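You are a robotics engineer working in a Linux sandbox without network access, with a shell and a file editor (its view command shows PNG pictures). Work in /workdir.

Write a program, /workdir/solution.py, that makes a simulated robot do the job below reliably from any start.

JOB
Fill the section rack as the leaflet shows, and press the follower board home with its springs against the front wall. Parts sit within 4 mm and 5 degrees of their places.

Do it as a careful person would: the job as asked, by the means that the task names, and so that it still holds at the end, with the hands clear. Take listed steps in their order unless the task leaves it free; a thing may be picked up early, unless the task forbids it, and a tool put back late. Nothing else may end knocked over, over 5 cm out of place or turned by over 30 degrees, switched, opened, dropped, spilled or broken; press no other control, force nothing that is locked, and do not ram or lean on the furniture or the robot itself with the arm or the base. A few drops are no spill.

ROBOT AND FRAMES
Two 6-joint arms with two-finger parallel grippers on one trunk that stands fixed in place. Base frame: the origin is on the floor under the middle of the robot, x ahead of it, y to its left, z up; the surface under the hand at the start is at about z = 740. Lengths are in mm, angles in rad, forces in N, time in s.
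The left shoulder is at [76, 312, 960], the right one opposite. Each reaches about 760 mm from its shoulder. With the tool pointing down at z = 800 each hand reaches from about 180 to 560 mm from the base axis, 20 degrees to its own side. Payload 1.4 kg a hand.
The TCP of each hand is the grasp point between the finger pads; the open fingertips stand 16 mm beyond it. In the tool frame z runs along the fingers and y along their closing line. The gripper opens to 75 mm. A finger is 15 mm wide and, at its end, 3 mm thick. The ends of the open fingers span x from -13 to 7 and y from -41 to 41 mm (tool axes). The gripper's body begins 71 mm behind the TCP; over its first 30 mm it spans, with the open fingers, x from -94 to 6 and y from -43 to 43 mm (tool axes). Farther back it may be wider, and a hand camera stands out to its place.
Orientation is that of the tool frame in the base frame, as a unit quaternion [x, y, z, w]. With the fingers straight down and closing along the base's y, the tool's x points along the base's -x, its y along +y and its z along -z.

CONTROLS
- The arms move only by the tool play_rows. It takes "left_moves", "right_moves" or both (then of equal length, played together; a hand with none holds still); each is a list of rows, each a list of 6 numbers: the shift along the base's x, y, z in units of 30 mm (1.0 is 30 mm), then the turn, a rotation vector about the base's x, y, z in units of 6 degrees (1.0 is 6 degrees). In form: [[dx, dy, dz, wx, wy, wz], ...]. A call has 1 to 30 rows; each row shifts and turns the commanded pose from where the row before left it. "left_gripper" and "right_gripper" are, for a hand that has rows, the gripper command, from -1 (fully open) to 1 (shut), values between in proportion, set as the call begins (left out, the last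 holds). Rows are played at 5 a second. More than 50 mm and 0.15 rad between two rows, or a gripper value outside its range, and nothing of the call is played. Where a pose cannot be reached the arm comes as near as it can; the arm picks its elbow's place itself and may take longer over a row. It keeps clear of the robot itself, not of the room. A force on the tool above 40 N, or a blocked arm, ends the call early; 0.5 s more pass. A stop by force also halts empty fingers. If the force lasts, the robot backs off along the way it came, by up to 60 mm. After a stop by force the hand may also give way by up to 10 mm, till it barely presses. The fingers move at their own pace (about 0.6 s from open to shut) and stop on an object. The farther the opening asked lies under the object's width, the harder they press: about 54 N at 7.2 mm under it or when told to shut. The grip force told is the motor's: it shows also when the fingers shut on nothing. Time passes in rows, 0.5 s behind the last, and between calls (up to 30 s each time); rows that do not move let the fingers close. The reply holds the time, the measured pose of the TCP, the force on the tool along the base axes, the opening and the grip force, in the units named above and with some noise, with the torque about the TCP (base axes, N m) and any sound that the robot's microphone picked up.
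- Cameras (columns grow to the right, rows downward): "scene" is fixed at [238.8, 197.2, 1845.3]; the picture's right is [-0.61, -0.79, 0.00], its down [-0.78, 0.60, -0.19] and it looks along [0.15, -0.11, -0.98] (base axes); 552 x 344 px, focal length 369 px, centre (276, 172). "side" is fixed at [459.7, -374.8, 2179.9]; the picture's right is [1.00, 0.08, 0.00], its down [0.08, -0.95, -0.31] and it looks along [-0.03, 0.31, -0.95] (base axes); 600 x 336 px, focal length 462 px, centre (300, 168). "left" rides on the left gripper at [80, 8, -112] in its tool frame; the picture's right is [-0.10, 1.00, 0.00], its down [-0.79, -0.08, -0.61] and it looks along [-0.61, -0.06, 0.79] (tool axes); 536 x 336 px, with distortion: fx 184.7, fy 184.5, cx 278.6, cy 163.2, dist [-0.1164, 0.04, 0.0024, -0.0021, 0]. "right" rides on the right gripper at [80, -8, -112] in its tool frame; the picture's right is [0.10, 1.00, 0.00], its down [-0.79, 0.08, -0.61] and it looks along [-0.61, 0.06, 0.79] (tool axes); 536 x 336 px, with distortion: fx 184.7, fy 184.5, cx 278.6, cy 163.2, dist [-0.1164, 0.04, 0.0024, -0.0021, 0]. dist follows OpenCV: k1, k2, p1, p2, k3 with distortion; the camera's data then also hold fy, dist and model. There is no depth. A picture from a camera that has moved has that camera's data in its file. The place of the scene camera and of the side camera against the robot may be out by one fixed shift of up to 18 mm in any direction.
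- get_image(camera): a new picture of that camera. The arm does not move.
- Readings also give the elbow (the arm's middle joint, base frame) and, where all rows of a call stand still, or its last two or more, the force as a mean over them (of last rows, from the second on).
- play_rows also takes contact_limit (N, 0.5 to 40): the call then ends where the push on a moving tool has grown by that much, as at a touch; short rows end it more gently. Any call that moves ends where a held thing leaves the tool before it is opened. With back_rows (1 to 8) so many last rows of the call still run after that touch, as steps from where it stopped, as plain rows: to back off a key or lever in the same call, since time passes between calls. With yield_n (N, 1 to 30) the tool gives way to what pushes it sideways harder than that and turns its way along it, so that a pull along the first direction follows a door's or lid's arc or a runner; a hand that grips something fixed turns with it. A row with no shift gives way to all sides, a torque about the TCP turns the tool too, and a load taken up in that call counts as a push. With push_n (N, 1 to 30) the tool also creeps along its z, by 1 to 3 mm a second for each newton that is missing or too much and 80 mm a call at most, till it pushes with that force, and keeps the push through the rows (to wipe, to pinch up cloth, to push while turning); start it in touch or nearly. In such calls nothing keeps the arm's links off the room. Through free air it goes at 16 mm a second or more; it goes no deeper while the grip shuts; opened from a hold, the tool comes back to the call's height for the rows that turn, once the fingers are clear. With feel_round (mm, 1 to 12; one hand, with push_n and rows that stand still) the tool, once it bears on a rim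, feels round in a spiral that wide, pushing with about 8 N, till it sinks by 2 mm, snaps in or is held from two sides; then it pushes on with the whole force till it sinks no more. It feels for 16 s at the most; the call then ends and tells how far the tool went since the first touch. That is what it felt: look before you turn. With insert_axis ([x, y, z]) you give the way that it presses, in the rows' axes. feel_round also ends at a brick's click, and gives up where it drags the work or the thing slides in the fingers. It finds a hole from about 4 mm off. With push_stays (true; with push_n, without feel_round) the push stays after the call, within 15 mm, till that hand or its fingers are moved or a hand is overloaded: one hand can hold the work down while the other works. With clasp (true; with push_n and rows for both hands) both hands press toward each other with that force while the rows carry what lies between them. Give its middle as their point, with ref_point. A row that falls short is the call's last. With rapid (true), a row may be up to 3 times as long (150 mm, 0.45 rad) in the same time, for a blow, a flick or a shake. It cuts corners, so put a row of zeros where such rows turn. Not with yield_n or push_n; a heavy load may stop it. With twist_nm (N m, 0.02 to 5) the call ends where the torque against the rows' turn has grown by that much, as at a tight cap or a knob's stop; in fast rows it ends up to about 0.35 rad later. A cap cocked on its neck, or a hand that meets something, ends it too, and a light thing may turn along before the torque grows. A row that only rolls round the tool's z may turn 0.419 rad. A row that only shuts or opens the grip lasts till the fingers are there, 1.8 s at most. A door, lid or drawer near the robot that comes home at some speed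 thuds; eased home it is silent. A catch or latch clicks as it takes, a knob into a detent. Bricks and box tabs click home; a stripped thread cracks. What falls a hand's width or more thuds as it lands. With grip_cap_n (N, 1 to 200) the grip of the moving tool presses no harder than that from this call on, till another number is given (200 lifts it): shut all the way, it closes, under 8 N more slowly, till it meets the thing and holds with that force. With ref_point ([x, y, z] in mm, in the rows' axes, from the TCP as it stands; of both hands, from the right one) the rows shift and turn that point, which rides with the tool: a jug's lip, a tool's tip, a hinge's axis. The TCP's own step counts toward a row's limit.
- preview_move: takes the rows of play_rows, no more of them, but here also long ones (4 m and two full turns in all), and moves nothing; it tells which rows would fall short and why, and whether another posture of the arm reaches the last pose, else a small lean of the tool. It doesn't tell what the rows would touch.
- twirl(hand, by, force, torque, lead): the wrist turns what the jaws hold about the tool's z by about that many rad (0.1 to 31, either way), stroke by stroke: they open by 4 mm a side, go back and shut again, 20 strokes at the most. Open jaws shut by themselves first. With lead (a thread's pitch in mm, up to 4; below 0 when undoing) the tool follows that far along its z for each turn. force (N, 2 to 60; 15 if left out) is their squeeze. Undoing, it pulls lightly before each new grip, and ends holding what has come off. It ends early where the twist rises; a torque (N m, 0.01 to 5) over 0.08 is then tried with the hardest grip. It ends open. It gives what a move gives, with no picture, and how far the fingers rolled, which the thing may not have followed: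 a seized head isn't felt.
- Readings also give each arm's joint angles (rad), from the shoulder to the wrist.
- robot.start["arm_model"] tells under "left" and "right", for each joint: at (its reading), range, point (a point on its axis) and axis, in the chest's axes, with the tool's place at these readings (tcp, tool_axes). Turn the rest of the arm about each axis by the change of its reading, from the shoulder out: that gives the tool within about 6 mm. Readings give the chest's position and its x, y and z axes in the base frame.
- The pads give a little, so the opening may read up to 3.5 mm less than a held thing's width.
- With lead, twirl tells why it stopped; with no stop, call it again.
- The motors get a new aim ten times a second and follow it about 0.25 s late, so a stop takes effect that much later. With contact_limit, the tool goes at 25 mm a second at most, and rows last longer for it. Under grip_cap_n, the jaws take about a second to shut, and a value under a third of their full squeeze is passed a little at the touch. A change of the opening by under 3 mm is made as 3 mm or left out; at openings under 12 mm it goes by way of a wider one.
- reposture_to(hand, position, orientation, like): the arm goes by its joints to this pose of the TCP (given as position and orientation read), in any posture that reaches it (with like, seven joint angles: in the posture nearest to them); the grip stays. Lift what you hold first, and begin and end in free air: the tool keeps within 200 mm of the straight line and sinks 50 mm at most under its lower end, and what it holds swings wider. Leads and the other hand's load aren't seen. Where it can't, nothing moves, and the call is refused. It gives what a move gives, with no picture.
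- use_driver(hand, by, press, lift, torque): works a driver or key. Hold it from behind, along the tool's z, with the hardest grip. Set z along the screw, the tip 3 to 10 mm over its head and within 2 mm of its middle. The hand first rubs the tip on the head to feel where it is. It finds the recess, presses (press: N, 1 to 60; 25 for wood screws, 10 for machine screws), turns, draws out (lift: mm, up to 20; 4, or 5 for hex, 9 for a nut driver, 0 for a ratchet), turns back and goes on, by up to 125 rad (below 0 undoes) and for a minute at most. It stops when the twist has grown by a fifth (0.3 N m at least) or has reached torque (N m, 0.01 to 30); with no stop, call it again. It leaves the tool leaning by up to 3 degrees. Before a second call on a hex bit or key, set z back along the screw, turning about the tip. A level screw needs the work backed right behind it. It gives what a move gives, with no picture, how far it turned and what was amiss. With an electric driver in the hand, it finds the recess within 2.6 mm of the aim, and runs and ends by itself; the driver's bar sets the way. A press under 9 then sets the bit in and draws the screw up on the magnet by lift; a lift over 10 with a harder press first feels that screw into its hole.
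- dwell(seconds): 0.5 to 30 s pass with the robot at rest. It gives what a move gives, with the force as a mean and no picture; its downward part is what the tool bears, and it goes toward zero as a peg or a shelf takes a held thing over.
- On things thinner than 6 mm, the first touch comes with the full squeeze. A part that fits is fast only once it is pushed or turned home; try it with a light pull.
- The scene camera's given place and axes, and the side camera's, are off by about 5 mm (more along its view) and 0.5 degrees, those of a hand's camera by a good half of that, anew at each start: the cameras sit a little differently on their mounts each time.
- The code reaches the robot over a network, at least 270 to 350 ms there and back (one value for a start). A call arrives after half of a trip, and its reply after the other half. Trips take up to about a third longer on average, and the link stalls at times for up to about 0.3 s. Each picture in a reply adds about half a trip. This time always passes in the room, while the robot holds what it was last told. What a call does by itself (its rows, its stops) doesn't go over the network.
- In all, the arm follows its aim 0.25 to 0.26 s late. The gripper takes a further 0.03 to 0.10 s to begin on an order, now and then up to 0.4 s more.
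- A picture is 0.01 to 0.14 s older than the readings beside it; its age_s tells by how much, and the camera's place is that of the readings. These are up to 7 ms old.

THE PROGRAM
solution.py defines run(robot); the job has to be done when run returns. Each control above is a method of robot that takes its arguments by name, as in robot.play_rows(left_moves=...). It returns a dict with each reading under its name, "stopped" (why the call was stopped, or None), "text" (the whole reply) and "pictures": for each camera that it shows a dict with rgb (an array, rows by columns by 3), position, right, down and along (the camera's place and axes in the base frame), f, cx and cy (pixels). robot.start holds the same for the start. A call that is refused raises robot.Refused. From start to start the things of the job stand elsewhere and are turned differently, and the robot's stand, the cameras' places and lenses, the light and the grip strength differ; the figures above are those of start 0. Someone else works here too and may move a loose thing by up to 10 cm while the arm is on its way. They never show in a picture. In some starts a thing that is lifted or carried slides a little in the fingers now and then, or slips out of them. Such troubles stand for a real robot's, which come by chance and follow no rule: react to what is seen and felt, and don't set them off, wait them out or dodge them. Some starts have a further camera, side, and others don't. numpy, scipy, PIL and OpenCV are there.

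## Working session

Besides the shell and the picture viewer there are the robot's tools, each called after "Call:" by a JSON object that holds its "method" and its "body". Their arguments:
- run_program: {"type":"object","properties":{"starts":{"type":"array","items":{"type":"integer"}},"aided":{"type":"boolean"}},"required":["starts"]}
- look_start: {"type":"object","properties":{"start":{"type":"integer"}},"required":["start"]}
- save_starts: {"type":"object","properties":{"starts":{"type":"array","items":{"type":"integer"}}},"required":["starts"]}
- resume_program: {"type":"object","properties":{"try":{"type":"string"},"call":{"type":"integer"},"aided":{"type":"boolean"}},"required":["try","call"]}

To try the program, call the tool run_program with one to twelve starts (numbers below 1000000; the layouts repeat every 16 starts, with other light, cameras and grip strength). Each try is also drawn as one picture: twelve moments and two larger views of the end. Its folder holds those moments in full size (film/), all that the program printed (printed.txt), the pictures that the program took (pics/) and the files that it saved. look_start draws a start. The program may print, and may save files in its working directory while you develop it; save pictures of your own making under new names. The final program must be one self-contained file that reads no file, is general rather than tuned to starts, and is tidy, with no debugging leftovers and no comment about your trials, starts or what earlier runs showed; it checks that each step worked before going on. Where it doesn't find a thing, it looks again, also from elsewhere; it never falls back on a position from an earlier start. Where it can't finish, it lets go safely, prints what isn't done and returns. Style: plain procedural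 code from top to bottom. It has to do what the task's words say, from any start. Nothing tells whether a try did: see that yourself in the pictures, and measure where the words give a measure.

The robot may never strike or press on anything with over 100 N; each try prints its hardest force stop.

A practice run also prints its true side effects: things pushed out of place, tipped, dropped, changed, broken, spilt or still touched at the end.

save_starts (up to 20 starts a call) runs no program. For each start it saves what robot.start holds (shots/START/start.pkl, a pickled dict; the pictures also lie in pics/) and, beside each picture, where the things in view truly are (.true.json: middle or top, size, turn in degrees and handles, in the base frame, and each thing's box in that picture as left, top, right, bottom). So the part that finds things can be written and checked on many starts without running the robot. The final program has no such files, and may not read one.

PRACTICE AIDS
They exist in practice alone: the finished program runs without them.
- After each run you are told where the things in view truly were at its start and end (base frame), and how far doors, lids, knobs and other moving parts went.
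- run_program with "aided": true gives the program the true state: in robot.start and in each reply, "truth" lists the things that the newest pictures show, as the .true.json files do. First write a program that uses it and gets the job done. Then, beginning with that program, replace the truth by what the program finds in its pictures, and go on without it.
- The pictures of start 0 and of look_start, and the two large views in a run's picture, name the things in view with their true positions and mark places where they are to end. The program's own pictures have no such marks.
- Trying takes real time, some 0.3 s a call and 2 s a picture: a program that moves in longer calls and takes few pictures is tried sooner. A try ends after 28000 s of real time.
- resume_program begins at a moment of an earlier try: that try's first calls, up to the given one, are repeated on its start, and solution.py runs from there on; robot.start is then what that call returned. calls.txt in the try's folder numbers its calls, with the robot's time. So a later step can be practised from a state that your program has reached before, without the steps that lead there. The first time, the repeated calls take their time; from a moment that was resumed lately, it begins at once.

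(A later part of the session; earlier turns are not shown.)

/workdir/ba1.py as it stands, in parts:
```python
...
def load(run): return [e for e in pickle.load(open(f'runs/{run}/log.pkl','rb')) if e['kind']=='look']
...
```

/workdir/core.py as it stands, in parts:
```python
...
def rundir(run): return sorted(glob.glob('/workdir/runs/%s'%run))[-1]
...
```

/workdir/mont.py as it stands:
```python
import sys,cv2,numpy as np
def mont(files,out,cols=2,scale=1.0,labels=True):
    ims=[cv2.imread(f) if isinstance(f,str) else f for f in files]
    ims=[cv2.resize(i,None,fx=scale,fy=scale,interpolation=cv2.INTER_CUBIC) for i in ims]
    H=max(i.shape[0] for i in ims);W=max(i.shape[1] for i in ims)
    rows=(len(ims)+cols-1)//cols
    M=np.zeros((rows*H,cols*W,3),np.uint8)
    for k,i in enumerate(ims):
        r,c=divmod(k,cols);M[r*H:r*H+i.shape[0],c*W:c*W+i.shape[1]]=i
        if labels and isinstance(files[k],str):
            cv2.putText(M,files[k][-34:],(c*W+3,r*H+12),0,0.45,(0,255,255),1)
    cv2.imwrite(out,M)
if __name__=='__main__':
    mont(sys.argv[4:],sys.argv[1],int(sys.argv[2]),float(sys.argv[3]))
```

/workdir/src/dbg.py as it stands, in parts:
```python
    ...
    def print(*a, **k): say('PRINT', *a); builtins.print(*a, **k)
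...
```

```bash
cd /workdir && cut -c1-230 runs/041_start123/out.txt | head -120; cat core.py; cat summ.py
```

```text
STATE s1 t 0.0 calls 0
stock 18 views rac(447,86,-88) sec(341,292,94) sec(437,326,94) sec(342,-116,98) sec(209,-6,89) sec(438,-161,121) sec(239,199,105) sec(590,-126,4) sec(537,317,57) fol(418,-257,180) sep(420,426,0) sep(416,494,0) sep(418,462,0)
   l dq [ 0.8  0.7 -0.1 -0.4  2.9 -6.3] sag [ 0.5 -0.2  0.3] base [-7.3 -3.9  1.7 -0.  -0.  -0. ] mount [ 1.3 -1.1 -2.1] [0.3 0.  0. ]
   r dq [0.6 0.4 0.5 3.6 1.8 0.6] sag [ 0.5 -0.1  0.4] base [10.2  3.3 -1.4  0.  -0.   0. ] mount [ 3.5  1.7 -0.1] [ 0.2 -0.  -0.3]
STATE s2 t 105.7 calls 42
-- section 6 at [239. 199.] left cost 0.5 G [  0.    0.  114.5] [ -0.   0. 180.] -> [224. 277.] 105 t 143.2
    1 grab      88 c [-119.3 -205.    53.9] z -0.2..-0.1 rot [ 0. -0. 14.] T [-121.2 -203.9   54. ] tilt 0 foot 0 R 453 82 -88
      grip 37.1
    2 lift      92 c [-117.9 -204.1   79.3] z 24.4..26.3 rot [ 0.8 -0.6 14.1] T [-119.2 -203.    80. ] tilt 1 foot 25 R 453 82 -88
    3 set_down  89 c [-197.7 -220.4  185.2] z 130.4..131.9 rot [-0.5  0.6 13.5] T [-199.8 -219.2  185. ] tilt 1 foot 130 R 453 82 -88
    4 set_down  89 c [-197.8 -217.7   63.4] z 9.1..9.7 rot [-0.3 -0.2 14.3] T [-199.7 -217.2   64. ] tilt 0 foot 9 R 453 82 -88
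      let go c [-204.8 -226.5   55. ] z -3.0..5.4 rot [-3.7  2.5 14.3] open 55
    5 set_down  80 c [-201.6 -227.5   53.7] z -0.4..-0.3 rot [ 0.  -0.  13.8] T [-203.  -227.1   54. ] tilt 0 foot 0 R 453 82 -88
-- rack 0 at [447.  86.] left cost 6.5 G [   0.  -119.5  114. ] [180.   0. 180.] -> [367.  86.] -88 t 205.3
    6 grab      77 [447.5  85.2 740.1] [-88.5   0.   -0. ] T [ 0.  0. 58.] tilt 0 foot 0 R 453 82 -88
      grip 11.9
    7 drag      79 [372.8  84.1 740.1] [-89.6  -0.    0. ] T [ 0.  0. 58.] tilt 0 foot 0 R 378 81 -89
STATE s3 t 231.7 calls 77
-- separator 10 at [420. 426.] left cost 0.2 G [ 0.7  0.  82.6] [180.  10. 180.] -> [ 0. 62.] 0 t 239.3
    8 grab      77 c [-339.8   49.8   52. ] z 7.9..8.0 rot [-1.1 -1.1 89.3] T [-339.1   52.9   52. ] tilt 1 foot 8 R 378 81 -89
      grip 1.0
    9 lift      94 c [-340.3   52.6   75.7] z 31.5..31.9 rot [-0.9 -1.  89.1] T [-339.1   55.9   76. ] tilt 1 foot 32 R 378 81 -89
   10 insert    82/75 c [ -1.1  62.9 184.7] z 131.8..149.8 rot [ 0.1 -4.6 -0.3] T [ -1.9  63.  185. ] tilt 4 foot 133 R 378 81 -89
   11 line_up   82/85 c [ -2.4  63.5 171.3] z 119.6..135.3 rot [ 0.3 -4.  -0.2] T [ -1.9  63.  171. ] tilt 4 foot 120 R 378 81 -89
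      lined     c [ -1.6  62.8 171.4] z 119.5..135.5 rot [ 0.3 -4.  -0. ] q3 63
   12 enter_sep 83/72 c [ -2.1  62.4 160.7] z 110.5..122.9 rot [-0.7 -3.1 -0.1] T [ -2.9  63.1 161. ] tilt 3 foot 110 R 378 81 -89
      lined     c [ -1.6  62.3 159.2] z 109.3..121.3 rot [ 0.9 -3.  -0.1] q3 66
   13 enter_sep 84/77 c [ -1.2  61.8 144.4] z 94.1..107.0 rot [-0.3 -3.3 -0.1] T [ -1.9  62.  144. ] tilt 3 foot 95 R 378 81 -89
      let go c [ 0.3 62.6 61.1] z 17.0..17.1 rot [-0.   0.  -0.2] open 12
   14 seat_part 81/76 c [-0.1 61.9 61.5] z 17.2..17.8 rot [ 0.  -0.2 -0. ] T [ 0.1 62.  60. ] tilt 0 foot 16 R 378 81 -89
STATE s4 t 330.1 calls 124
-- separator 11 at [416. 494.] left cost 0.0 G [ 0.   0.  82.5] [180.   0. 180.] -> [ 0. 11.] 0 t 337.1
   15 grab      73 c [-402.4   46.1   51.5] z 7.5..7.9 rot [-4.1 -4.1 89.2] T [-407.1   54.1   52. ] tilt 1 foot 8 R 378 81 -89
      grip 1.0
   16 lift      95 c [-410.1   48.5   73.1] z 28.5..29.9 rot [-2.3 -2.7 89. ] T [-410.1   56.2   74. ] tilt 3 foot 30 R 378 81 -89
   17 insert    80/67 c [  4.9   3.1 183.8] z 133.0..147.2 rot [-5.3 -3.5 -0.6] T [  2.1   6.  178. ] tilt 4 foot 127 R 378 81 -89
   18 line_up   80/67 c [ -2.8  11.2 172.8] z 120.4..137.4 rot [ 0.6 -4.3  0.2] T [ -6.8  14.1 167. ] tilt 6 foot 116 R 378 81 -89
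      lined     c [ -1.7  11.1 172.6] z 120.2..137.3 rot [ 0.7 -4.3 -0.1] q3 83
   19 enter_sep 81/70 c [  0.2  12.  165.2] z 119.7..122.7 rot [-0.3  0.8 -0. ] T [ -5.7  15.1 158. ] tilt 4 foot 113 R 378 81 -89
   20 line_up   78/66 c [ -2.1  13.1 172. ] z 122.0..134.3 rot [ 0.7 -3.1 -0.2] T [ -7.7  17.1 165. ] tilt 6 foot 116 R 378 81 -89
      lined     c [ -1.5  11.9 172.4] z 120.4..136.7 rot [-0.2 -4.1 -0.1] q3 87
   21 enter_sep 79/65 c [ -5.5  13.5 161.3] z 115.4..119.3 rot [-2.2  1.   0.8] T [ -8.7  17.2 154. ] tilt 5 foot 104 R 378 81 -89
   22 line_up   80/67 c [ -0.5  12.  172.1] z 121.9..134.4 rot [ 0.6 -3.2 -0. ] T [ -3.7  16.1 165. ] tilt 7 foot 116 R 378 81 -89
TROUBLE the left hand does not come to its goal in run>work>fill_rack>insert>enter_separator>line_up>settle
PRINT Taking a fresh look, since the left hand does not come to its goal.
STATE s5 t 482.9 calls 201
stock 9 views rac(373,84,-89) sec(342,293,94) sec(438,326,94) sec(343,-115,98) sec(210,-5,89) sec(438,-160,121) sec(215,282,105) sec(590,-126,4) sec(538,318,57) fol(419,-257,180) sep(5,-8,-180) sep(418,462,0)
   l dq [ 0.7  0.6 -0.4 -0.1  2.9 -6.5] sag [ 0.5 -0.4  0.6] base [-6.8 -3.2 -0.  -0.  -0.  -0. ] mount [ 1.4 -1.  -2. ] [ 0.3  0.1 -0.1]
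   r dq [0.7 0.5 0.4 3.6 1.8 0.6] sag [ 0.5 -0.1  0.4] base [10.7  3.9 -1.1  0.  -0.   0. ] mount [ 3.6  1.5 -0. ] [ 0.2 -0.1 -0.3]
STATE s6 t 542.7 calls 223
STATE s7 t 542.7 calls 223
   23 insert    81/71 c [  3.8   6.5 173.9] z 121.2..138.8 rot [-1.8 -4.4 -0.4] T [  1.2  11.  166. ] tilt 5 foot 116 R 378 81 -89
   24 line_up   83/67 c [  9.   11.3 172.7] z 120.5..137.1 rot [ 0.5 -4.2 -0.3] T [  1.3  16.  164. ] tilt 7 foot 113 R 378 84 -89
   25 line_up   81/68 c [ 10.2  10.7 173.1] z 120.1..138.3 rot [ 0.5 -4.6 -0.9] T [  0.6  16.  164. ] tilt 8 foot 112 R 378 93 -88
TROUBLE the left hand does not come to its goal in run>work>fill_rack>insert>enter_separator>line_up>settle
PRINT Taking a fresh look, since the left hand does not come to its goal.
STATE s8 t 627.8 calls 262
stock 9 views rac(374,108,-88) sec(342,293,94) sec(438,326,94) sec(343,-115,98) sec(210,-5,89) sec(438,-160,121) sec(215,282,105) sec(590,-126,4) sec(538,318,57) fol(419,-257,180) sep(-1,-8,-180) sep(418,462,0)
   l dq [ 0.7  0.6 -0.4 -0.1  2.9 -6.5] sag [ 0.5 -0.4  0.6] base [-6.9 -3.2  0.3 -0.  -0.  -0. ] mount [ 1.4 -1.2 -1.8] [ 0.3  0.1 -0.1]
   r dq [0.7 0.5 0.4 3.6 1.8 0.6] sag [ 0.5 -0.1  0.4] base [10.7  3.9 -1.   0.  -0.   0. ] mount [ 3.7  1.5 -0. ] [ 0.2 -0.1 -0.3]
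STATE s9 t 687.8 calls 284
STATE s10 t 687.8 calls 284
   26 insert    78/49 c [-13.8  13.8 184.1] z 117.3..164.8 rot [ -0.1 -12.1   0.3] T [-16.   19.9 169. ] tilt 7 foot 119 R 379 106 -87
TROUBLE the left hand does not come to its goal in run>work>fill_rack>insert>enter_separator>line_up>settle
PRINT Taking a fresh look, since the left hand does not come to its goal.
STATE s11 t 727.9 calls 299
stock 9 views rac(374,109,-88) sec(342,293,94) sec(438,326,94) sec(343,-115,98) sec(210,-5,89) sec(438,-160,121) sec(215,282,105) sec(590,-126,4) sec(538,318,57) fol(419,-257,180) sep(-2,-9,179) sep(418,462,0)
   l dq [ 0.7  0.6 -0.4 -0.1  2.9 -6.5] sag [ 0.5 -0.4  0.6] base [-6.9 -3.2  0.3 -0.  -0.  -0. ] mount [ 1.4 -1.2 -1.8] [ 0.3  0.1 -0.1]
   r dq [0.7 0.5 0.4 3.6 1.8 0.6] sag [ 0.5 -0.1  0.4] base [10.8  3.8 -1.   0.  -0.   0. ] mount [ 3.7  1.5 -0. ] [ 0.2 -0.1 -0.3]
STATE s12 t 787.9 calls 321
STATE s13 t 787.9 calls 321
   27 insert    78/60 c [ -0.4  11.8 177.9] z 125.2..142.8 rot [ 1.1  4.5 -0.3] T [ -4.1  17.2 168. ] tilt 8 foot 116 R 379 106 -87
   28 line_up   80/66 c [ -4.5  13.9 170.3] z 123.9..128.8 rot [ 0.9 -1.2  0.5] T [ -9.   19.5 162. ] tilt 7 foot 116 R 379 106 -87
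   29 line_up   80/63 c [ -2.9  11.8 172.2] z 123.2..133.4 rot [ 0.6 -2.6  0.1] T [ -7.1  17.4 164. ] tilt 7 foot 116 R 379 106 -87
      lined     c [ -1.9  12.2 172.2] z 119.9..136.7 rot [-0.3 -4.2 -0.1] q3 99
   30 enter_sep 79/55 c [  0.9  11.  166.6] z 121.7..123.6 rot [-2.9 -0.5  0.2] T [ -4.2  16.2 155. ] tilt 5 foot 106 R 379 106 -87
   31 line_up   81/61 c [ -2.9  12.9 170.9] z 124.7..129.2 rot [ 0.8 -1.1  0.2] T [ -7.   19.4 160. ] tilt 8 foot 116 R 379 106 -87
TROUBLE the left hand does not come to its goal in run>work>fill_rack>insert>enter_separator>line_up>settle
PRINT Taking a fresh look, since the left hand does not come to its goal.
STATE s14 t 905.8 calls 379
stock 9 views rac(373,109,-88) sec(342,293,94) sec(438,326,94) sec(343,-115,98) sec(210,-5,89) sec(438,-160,121) sec(215,282,105) sec(590,-126,4) sec(538,318,57) fol(419,-258,180) sep(18,-10,-180) sep(418,462,0)
   l dq [ 0.7  0.6 -0.4 -0.1  2.9 -6.5] sag [ 0.5 -0.4  0.5] base [-7.  -3.2  0.  -0.  -0.  -0. ] mount [ 1.4 -1.  -2. ] [ 0.3  0.1 -0.1]
   r dq [0.6 0.5 0.3 3.6 1.8 0.7] sag [ 0.5 -0.2  0.4] base [10.6  3.8 -1.   0.  -0.   0. ] mount [ 3.7  1.5 -0. ] [ 0.2 -0.1 -0.3]
STATE s15 t 968.1 calls 402
STATE s16 t 968.1 calls 402
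   32 insert    80/67 c [  8.2   6.1 173.9] z 124.4..135.5 rot [-2.7 -2.8 -0.6] T [  2.6  11.9 162. ] tilt 6 foot 113 R 379 106 -87
TROUBLE the left hand does not come to its goal in run>work>fill_rack>insert>enter_separator>line_up>settle
PRINT Taking a fresh look, since the left hand does not come to its goal.
STATE s17 t 1008.9 calls 417
   33 set_down  80 c [-372.7   63.3  182.3] z 135.3..142.3 rot [-5.3 -7.6 86.9] T [-378.6   55.9  166. ] tilt 2 foot 122 R 379 107 -87
   34 set_down  87 c [-372.9   64.1   67.9] z 13.8..35.1 rot [-1.6 -9.7 87. ] T [-378.6   55.9   53. ] tilt 4 foot 9 R 379 107 -87
TROUBLE the left hand does not come to its goal in run>put_back>set_down>settle
PRINT The hands are not clear yet, since the left hand does not come to its goal.
STATE s18 t 1052.8 calls 434
   35 set_down  86 c [-376.5   50.2  150.7] z 103.5..110.1 rot [-1.4 -3.7 84. ] T [-381.9   51.1  139. ] tilt 7 foot 88 R 379 107 -87
   36 set_down  90 c [-394.4   51.1   52.1] z 2.0..14.4 rot [ 2.9 -2.  84.1] T [-399.8   52.    44. ] tilt 8 foot 0 R 379 107 -87
TROUBLE the left hand does not come to its goal in run>put_back>set_down>settle
PRINT The hands are not clear yet, since the left hand does not come to its goal.
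STATE s19 t 1096.6 calls 450
   37 set_down  86 c [-363.    57.1  167.1] z 117.2..130.0 rot [-4.  -8.5 85.6] T [-365.5   58.2  156. ] tilt 3 foot 107 R 379 107 -87
   38 set_down  89 c [-390.7   43.5   51.8] z 6.9..8.8 rot [ 0.6 -0.1 84.5] T [-394.    47.7   44. ] tilt 6 foot 0 R 379 107 -87
TROUBLE the left hand does not come to its goal in run>put_back>set_down>settle
PRINT The hands are not clear yet, since the left hand does not come to its goal.
PRINT Not done: still to go in: separator, separator, section, section, section, section, section, section, section, section, follower.
VERDICT [385.2   0.   87. ] [1, 51, 102, 158, 214, 143, 187, 130, 164, 136, 116, 385]
import glob,os; os.environ["OFFLINE"]="1"
for _f in sorted(glob.glob('/workdir/src/[0-9]*.py'))+['/workdir/src/dbg.py']:
    exec(compile(open(_f).read(),_f,'exec'),globals())
from mont import mont
import json,sys
class FakeRobot:
    def __init__(s,start): s.start=start
def start_of(n): return pickle.load(open(f'/workdir/shots/{n}/start.pkl','rb'))
def truth_of(n): return truth_things(json.load(open(f'/workdir/shots/{n}/pics/000_side.true.json'))['things'])
def rundir(run): return sorted(glob.glob('/workdir/runs/%s'%run))[-1]
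def look_of(run,n):
    """world, views, wanted and truth of a logged look"""
    e=pickle.load(open(rundir(run)+'/look_%03d.pkl'%n,'rb')); W=e['before']; W['truth']=e['truth']
    return W,[dict(v,image=smoothed(v['rgb'])) for v in e['views']],[W['things'][k] for k in e['wanted']]
def stock_of(run,n=1):
    W,views,T=pickle.load(open(rundir(run)+'/stock_%d.pkl'%n,'rb'))
    return W,[dict(v,image=smoothed(v['rgb'])) for v in views],T
def state_of(run,n): return pickle.load(open(rundir(run)+'/s%d.pkl'%n,'rb'))
def rectify(W,v,M,x0,x1,y0,y1,k):
    xs,ys=np.meshgrid(np.arange(x0,x1,1/k),np.arange(y1,y0,-1/k))
    P=apply(inverse(eye_of(W,v))@M,np.c_[xs.ravel(),ys.ravel(),0*xs.ravel()])
    uv=project(v,P)[0].reshape(xs.shape+(2,)).astype(np.float32)
    return cv2.remap(v['rgb'][...,::-1],uv[...,0],uv[...,1],cv2.INTER_CUBIC)
def survey_of(n):
    W,views,T=pickle.load(open(glob.glob('/workdir/runs/01[78]_start%d/survey.pkl'%n)[0],'rb'))
    for v in views: v['image']=smoothed(v['rgb'])
    return W,views,truth_things(T)
import glob,sys,re
for f in sorted(glob.glob('/workdir/runs/%s*/out.txt'%sys.argv[1]),key=lambda f:int(re.search(r'start(\d+)',f).group(1))):
    s=open(f,errors='ignore').read(); n=int(re.search(r'start(\d+)',f).group(1)); B=s.split('\n-- ')[1:]
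    def tag(b):
        k=b[:3]
        if 'insert' in b: return k+('%d'%(b.count('enter_rim') or (b.count('enter_sep')+1)//2))+'!'*('TROUBLE' in b)
        return '['+k+(' re' if '-> [0. 0.]' in b else '')+'!'*('TROUBLE' in b)+']'
    print(n,'L%d'%(n%16),' '.join(map(tag,B)).replace('1 ',' '),re.findall(r'VERDICT.*',s))
    for l in s.split('\n'):
        if l.startswith('TROUBLE') or 'Error' in l: print('     ',l[8:].replace('; the commanded pose is now the measured one','').replace('run>work>','')[:170])
```

```bash
cd /workdir && cat mont.py; python3 -c "
import cv2,numpy as np
a=[cv2.imread('runs/041_start123/ov_%03d.jpg'%n) for n in (15,16)]
cv2.imwrite('v/a.png',np.vstack(a))
"
```

```text
import sys,cv2,numpy as np
def mont(files,out,cols=2,scale=1.0,labels=True):
    ims=[cv2.imread(f) if isinstance(f,str) else f for f in files]
    ims=[cv2.resize(i,None,fx=scale,fy=scale,interpolation=cv2.INTER_CUBIC) for i in ims]
    H=max(i.shape[0] for i in ims);W=max(i.shape[1] for i in ims)
    rows=(len(ims)+cols-1)//cols
    M=np.zeros((rows*H,cols*W,3),np.uint8)
    for k,i in enumerate(ims):
        r,c=divmod(k,cols);M[r*H:r*H+i.shape[0],c*W:c*W+i.shape[1]]=i
        if labels and isinstance(files[k],str):
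            cv2.putText(M,files[k][-34:],(c*W+3,r*H+12),0,0.45,(0,255,255),1)
    cv2.imwrite(out,M)
if __name__=='__main__':
    mont(sys.argv[4:],sys.argv[1],int(sys.argv[2]),float(sys.argv[3]))
```

View /workdir/v/a.png

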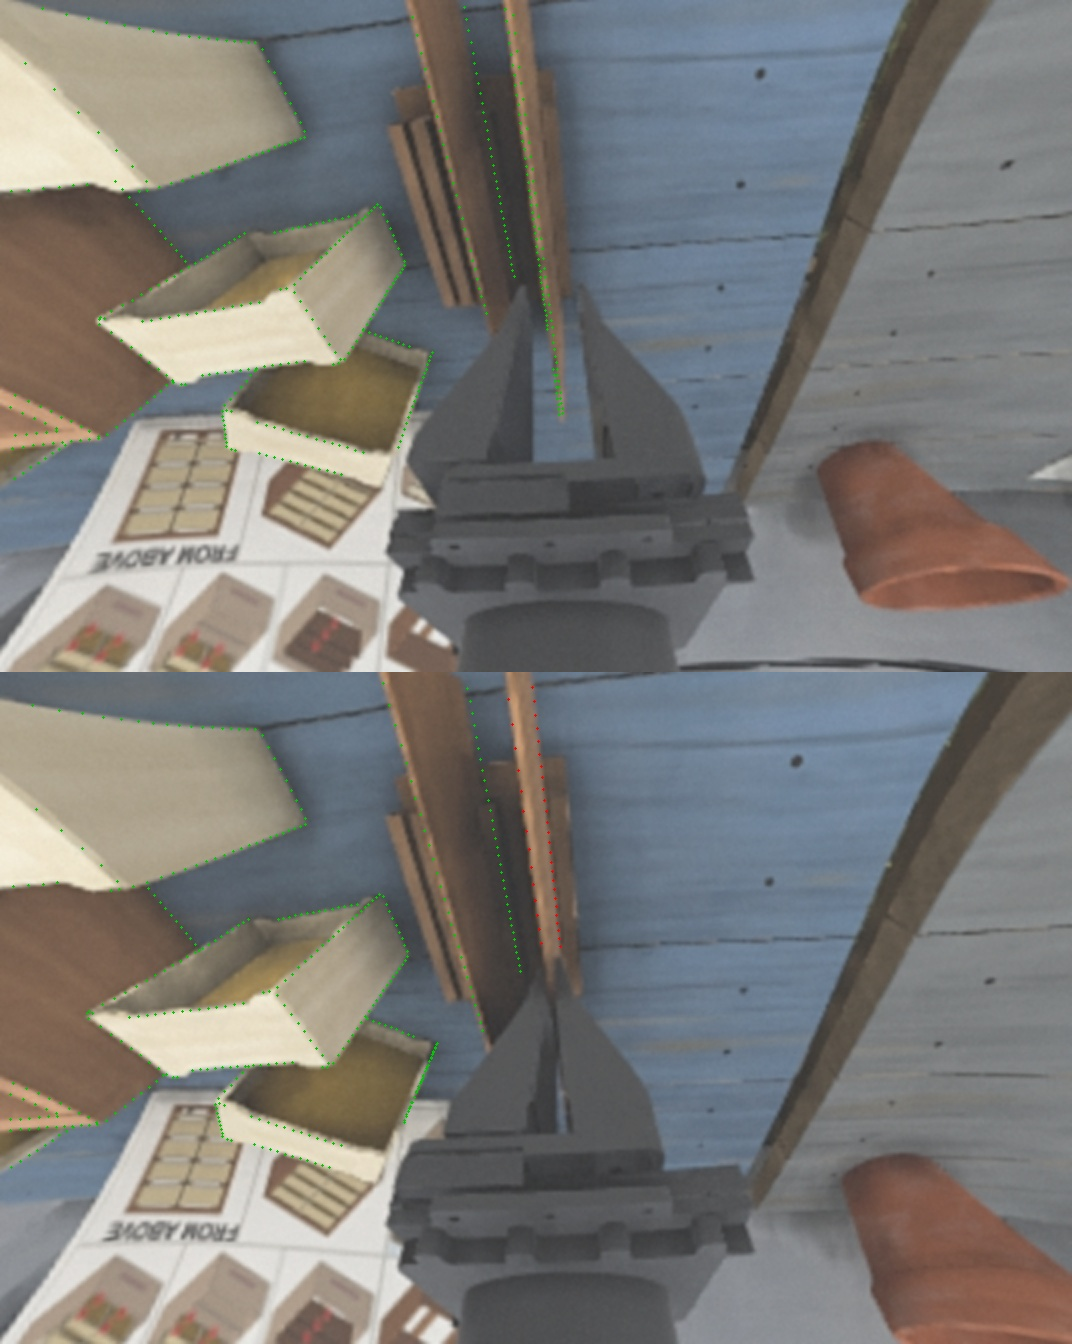

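View /workdir/runs/041_start123/ov_018.jpg

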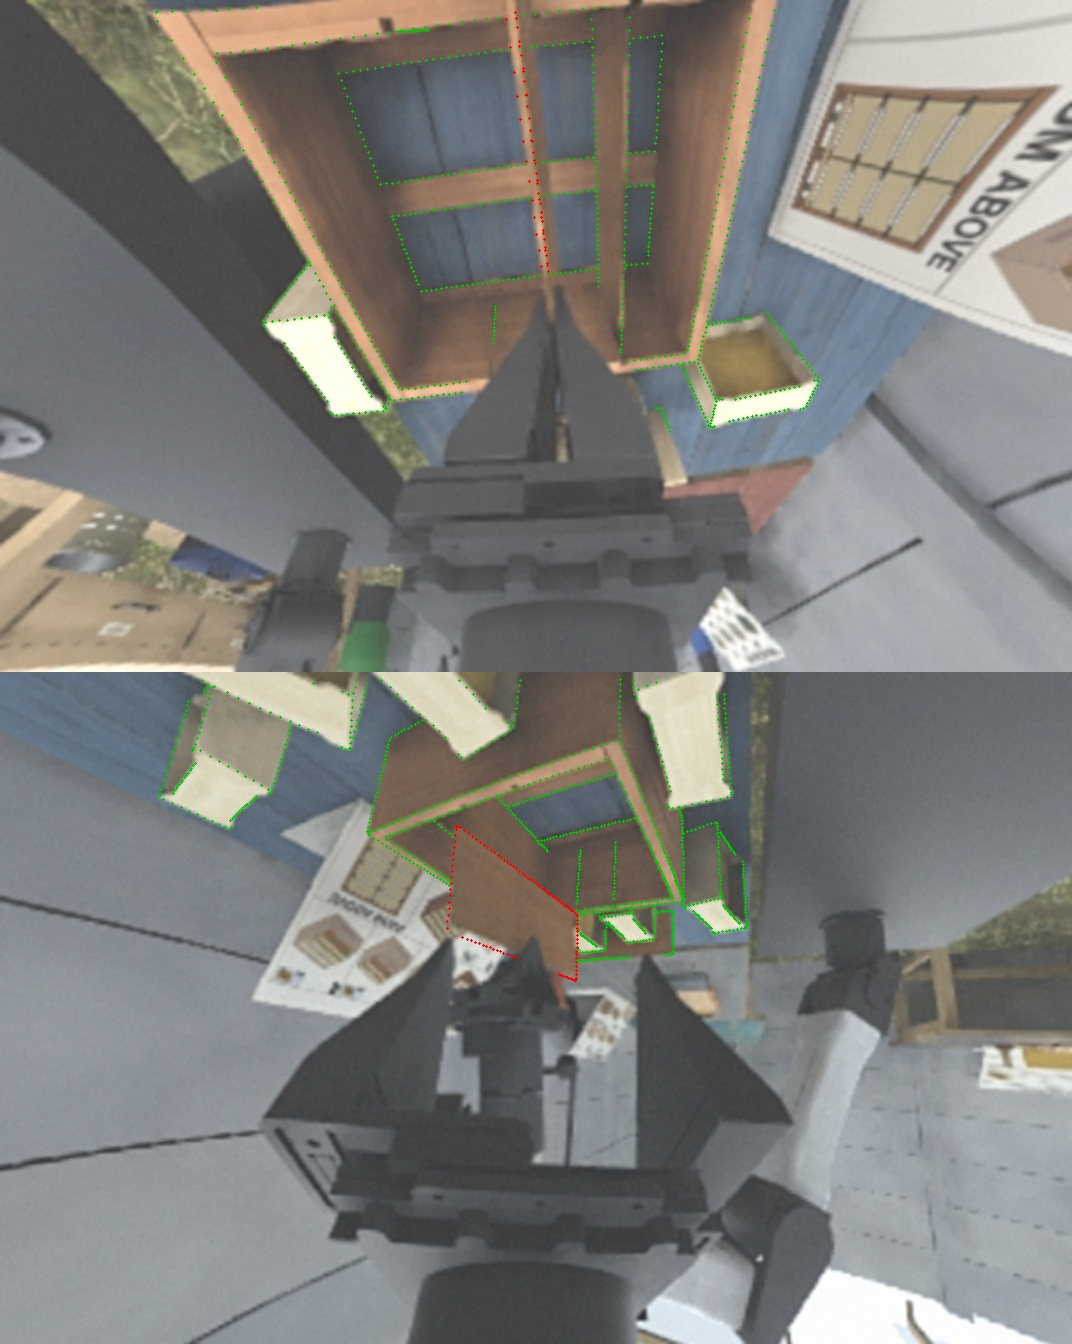

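```bash
cd /workdir && cat > t50.py <<'EOF'
from core import *
for st in (122,123,114,118,120,124,115):
    d=rundir('041_start%d'%st); row=[]
    print('start',st)
    for n in range(1,60):
        f=d+'/look_%03d.pkl'%n
        if not os.path.exists(f): break
        e=pickle.load(open(f,'rb')); W=e['before']
        t=W['things'][e['wanted'][-1]]
        if t['kind']=='separator' and t['hand']:
            M=t['pose']; nrm=M[:3,1]*np.sign(M[1,1])
            y=(M[:3,3]-[0,0,8])@nrm
            row.append('%d:%.1f/%.1f/%.1f'%(n,y,np.degrees(nrm[2]),np.degrees(nrm[0])))
    print('  ',' '.join(row))
EOF
python3 t50.py
python3 - <<'EOF'
import pickle,cv2,numpy as np,glob
ims=[]
for st,ns in ((123,(9,10,11,12,13,16,17,18,19,20,21,22)),(122,(6,7,8,9,13,14,15,16,26,27,28,29))):
    row=[]
    for n in ns:
        e=pickle.load(open('/workdir/runs/041_start%d/look_%03d.pkl'%(st,n),'rb'))
        v=[v for v in e['views'] if v['hand']=='left'][0]
        im=cv2.resize(v['rgb'][0:160,245:290,::-1],None,fx=3,fy=3,interpolation=cv2.INTER_CUBIC).copy()
        cv2.putText(im,str(n),(2,470),0,0.6,(0,255,255),1); row.append(im)
    ims.append(np.hstack(row))
cv2.imwrite('/workdir/v/a.png',np.vstack(ims))
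EOF
```

```text
start 122
   6:0.0/0.0/0.0 7:0.5/-0.1/-0.2 8:0.6/0.1/-0.2 9:0.7/0.1/-0.2 10:0.7/0.1/-0.2 13:0.0/0.0/0.0 14:0.2/0.1/-0.3 15:0.0/1.9/0.3 16:0.0/2.0/0.3 17:0.0/1.9/0.3 18:0.0/1.9/0.3 19:0.1/2.0/0.4 20:0.0/2.0/0.4 21:0.0/2.1/0.5 22:0.0/2.1/0.5 23:-0.0/2.2/0.6 26:0.0/0.0/0.0 27:0.2/0.1/-0.2 28:0.2/1.8/0.3 29:0.2/1.8/0.2 30:0.1/1.9/0.3 31:0.0/1.9/0.2 32:0.1/1.8/0.1 33:0.0/1.8/0.2 34:-0.0/1.9/0.3 35:-0.1/2.0/0.4 36:-0.2/2.4/0.9 37:-0.2/2.4/0.8 38:-0.2/2.4/0.8 39:-0.2/2.4/1.0 40:-0.2/2.4/0.9 41:-0.3/2.4/0.8 42:-0.3/2.4/0.7 43:-0.3/2.4/0.8 44:-0.3/2.4/0.8 45:-0.3/2.4/0.9 46:-0.2/2.5/0.9 47:-0.2/2.5/1.0 48:-0.2/2.5/1.0 49:-0.2/2.5/1.0 50:-0.2/2.4/1.0 51:-0.2/2.5/0.9 52:-0.2/2.5/0.9 53:-0.2/2.5/1.0 54:-0.2/2.5/1.0 55:-0.2/2.5/1.1 56:-0.2/2.5/1.0 57:-0.2/2.5/1.0 58:-0.2/2.4/1.0 59:-0.2/2.5/1.0
start 123
   9:0.0/0.0/0.0 10:-0.0/-0.1/-0.1 11:-0.1/-0.1/-0.3 12:-0.1/-0.1/-0.3 13:-0.1/-0.2/-0.4 16:0.0/0.0/0.0 17:-0.1/-0.1/-0.2 18:-0.9/4.2/0.0 19:-1.0/4.4/0.0 20:-1.3/4.7/0.2 21:-1.2/4.8/0.3 22:-1.5/5.5/1.0 23:-1.5/5.5/1.2 24:-1.6/5.7/1.2 25:-1.6/5.7/1.2 26:-1.7/5.9/1.3 27:-1.9/6.6/1.1 28:-1.6/6.0/1.1 29:-1.5/5.7/1.2 30:-1.5/5.7/1.5 31:-2.0/7.0/2.9 32:-2.0/7.0/2.9 33:-1.7/7.7/3.8 34:-2.3/9.2/4.8 35:-2.4/9.5/5.1 36:-0.7/7.6/3.4 37:-0.5/6.4/1.6 38:-0.6/6.0/1.1
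start 114
   4:0.0/0.0/0.0 5:0.3/0.1/-0.0 6:0.5/0.2/0.1 7:0.5/0.1/0.2 8:0.5/0.1/0.1 11:0.0/0.0/0.0 12:0.1/0.2/-0.0 13:0.2/0.2/0.0 14:0.2/0.2/0.0 15:0.3/0.2/0.0 18:0.0/0.0/0.0 19:0.0/0.2/-0.1 20:0.2/0.3/0.1 21:0.1/0.3/-0.1 22:0.1/0.3/-0.1 23:0.0/0.2/-0.1 24:-0.0/0.2/-0.1 25:-0.0/0.2/-0.1 26:-0.1/0.2/-0.1 27:-0.0/0.2/-0.1 28:-0.0/0.1/-0.0 29:0.1/0.2/0.0 30:0.1/0.2/0.1 31:0.0/0.2/0.0 32:0.1/0.2/0.0 33:0.0/0.2/-0.1
start 118
   2:0.0/0.0/0.0 3:-0.2/-0.0/0.1 4:-0.3/-0.0/0.2 5:-0.3/0.0/0.2 6:-0.4/0.0/-0.0 9:0.0/0.0/0.0 10:-0.3/0.1/0.0 11:-0.2/0.1/0.2 12:-0.2/0.1/0.1 13:-0.3/0.1/0.1 14:-0.3/-0.0/0.0 15:-0.2/0.0/0.1 16:-0.2/-0.0/0.1 17:-0.3/0.0/0.2 18:-0.2/0.0/0.3 19:-0.1/0.0/0.2 20:-0.2/0.1/0.2 21:-0.2/0.0/0.2 22:-0.1/0.1/0.3 23:-0.1/0.2/0.2 24:-0.2/0.1/0.1 25:-0.4/0.0/0.0 26:-0.4/0.0/-0.0 27:-0.4/0.1/-0.1 30:0.0/0.0/0.0 31:-0.3/0.1/0.0 32:-0.2/0.0/0.1 33:-0.2/-0.0/0.1 34:-0.2/-0.1/0.1
start 120
   4:0.0/0.0/0.0 5:0.2/-0.0/0.0 6:0.0/0.0/-0.2 7:-0.0/-0.0/-0.2 8:-0.0/-0.0/-0.2 9:-0.1/-0.1/-0.2 10:-0.0/-0.1/-0.1 11:0.1/-0.1/-0.1 12:0.1/-0.0/0.0 13:0.1/-0.1/0.1 14:0.1/-0.0/0.1 17:0.0/0.0/0.0 18:0.0/-0.0/0.1 19:0.1/0.0/0.0 20:0.1/-0.0/0.0 21:0.1/-0.0/-0.0 22:0.1/-0.0/0.0 23:0.1/-0.0/0.0 26:0.0/0.0/0.0 27:-0.1/0.1/-0.0 28:-0.0/0.0/-0.0 29:0.0/-0.0/0.0 30:0.0/-0.0/0.0
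start 124
   9:0.0/0.0/0.0 10:-0.0/-0.0/0.1 11:0.1/-0.0/0.1 12:0.1/-0.0/0.1 13:0.2/0.1/0.1 16:0.0/0.0/0.0 17:0.0/-0.1/0.1 18:0.1/-0.1/0.1 19:0.2/-0.1/0.1 20:0.2/-0.1/0.2 23:0.0/0.0/0.0 24:0.0/-0.0/0.1 25:0.1/-0.1/0.1 26:0.2/-0.1/0.2 27:0.2/-0.1/0.2
start 115
   4:0.0/0.0/0.0 5:0.3/0.1/-0.3 6:0.4/0.0/-0.3 7:0.4/0.1/-0.3 8:0.4/0.1/-0.4 11:0.0/0.0/0.0 12:0.3/-0.0/-0.2 13:0.3/0.0/-0.2 14:0.3/0.1/-0.2 15:0.4/0.0/-0.2 18:0.0/0.0/0.0 19:0.2/0.0/-0.2 20:0.1/-0.0/-0.2 21:0.1/-0.1/-0.3 22:0.1/-0.1/-0.3
```

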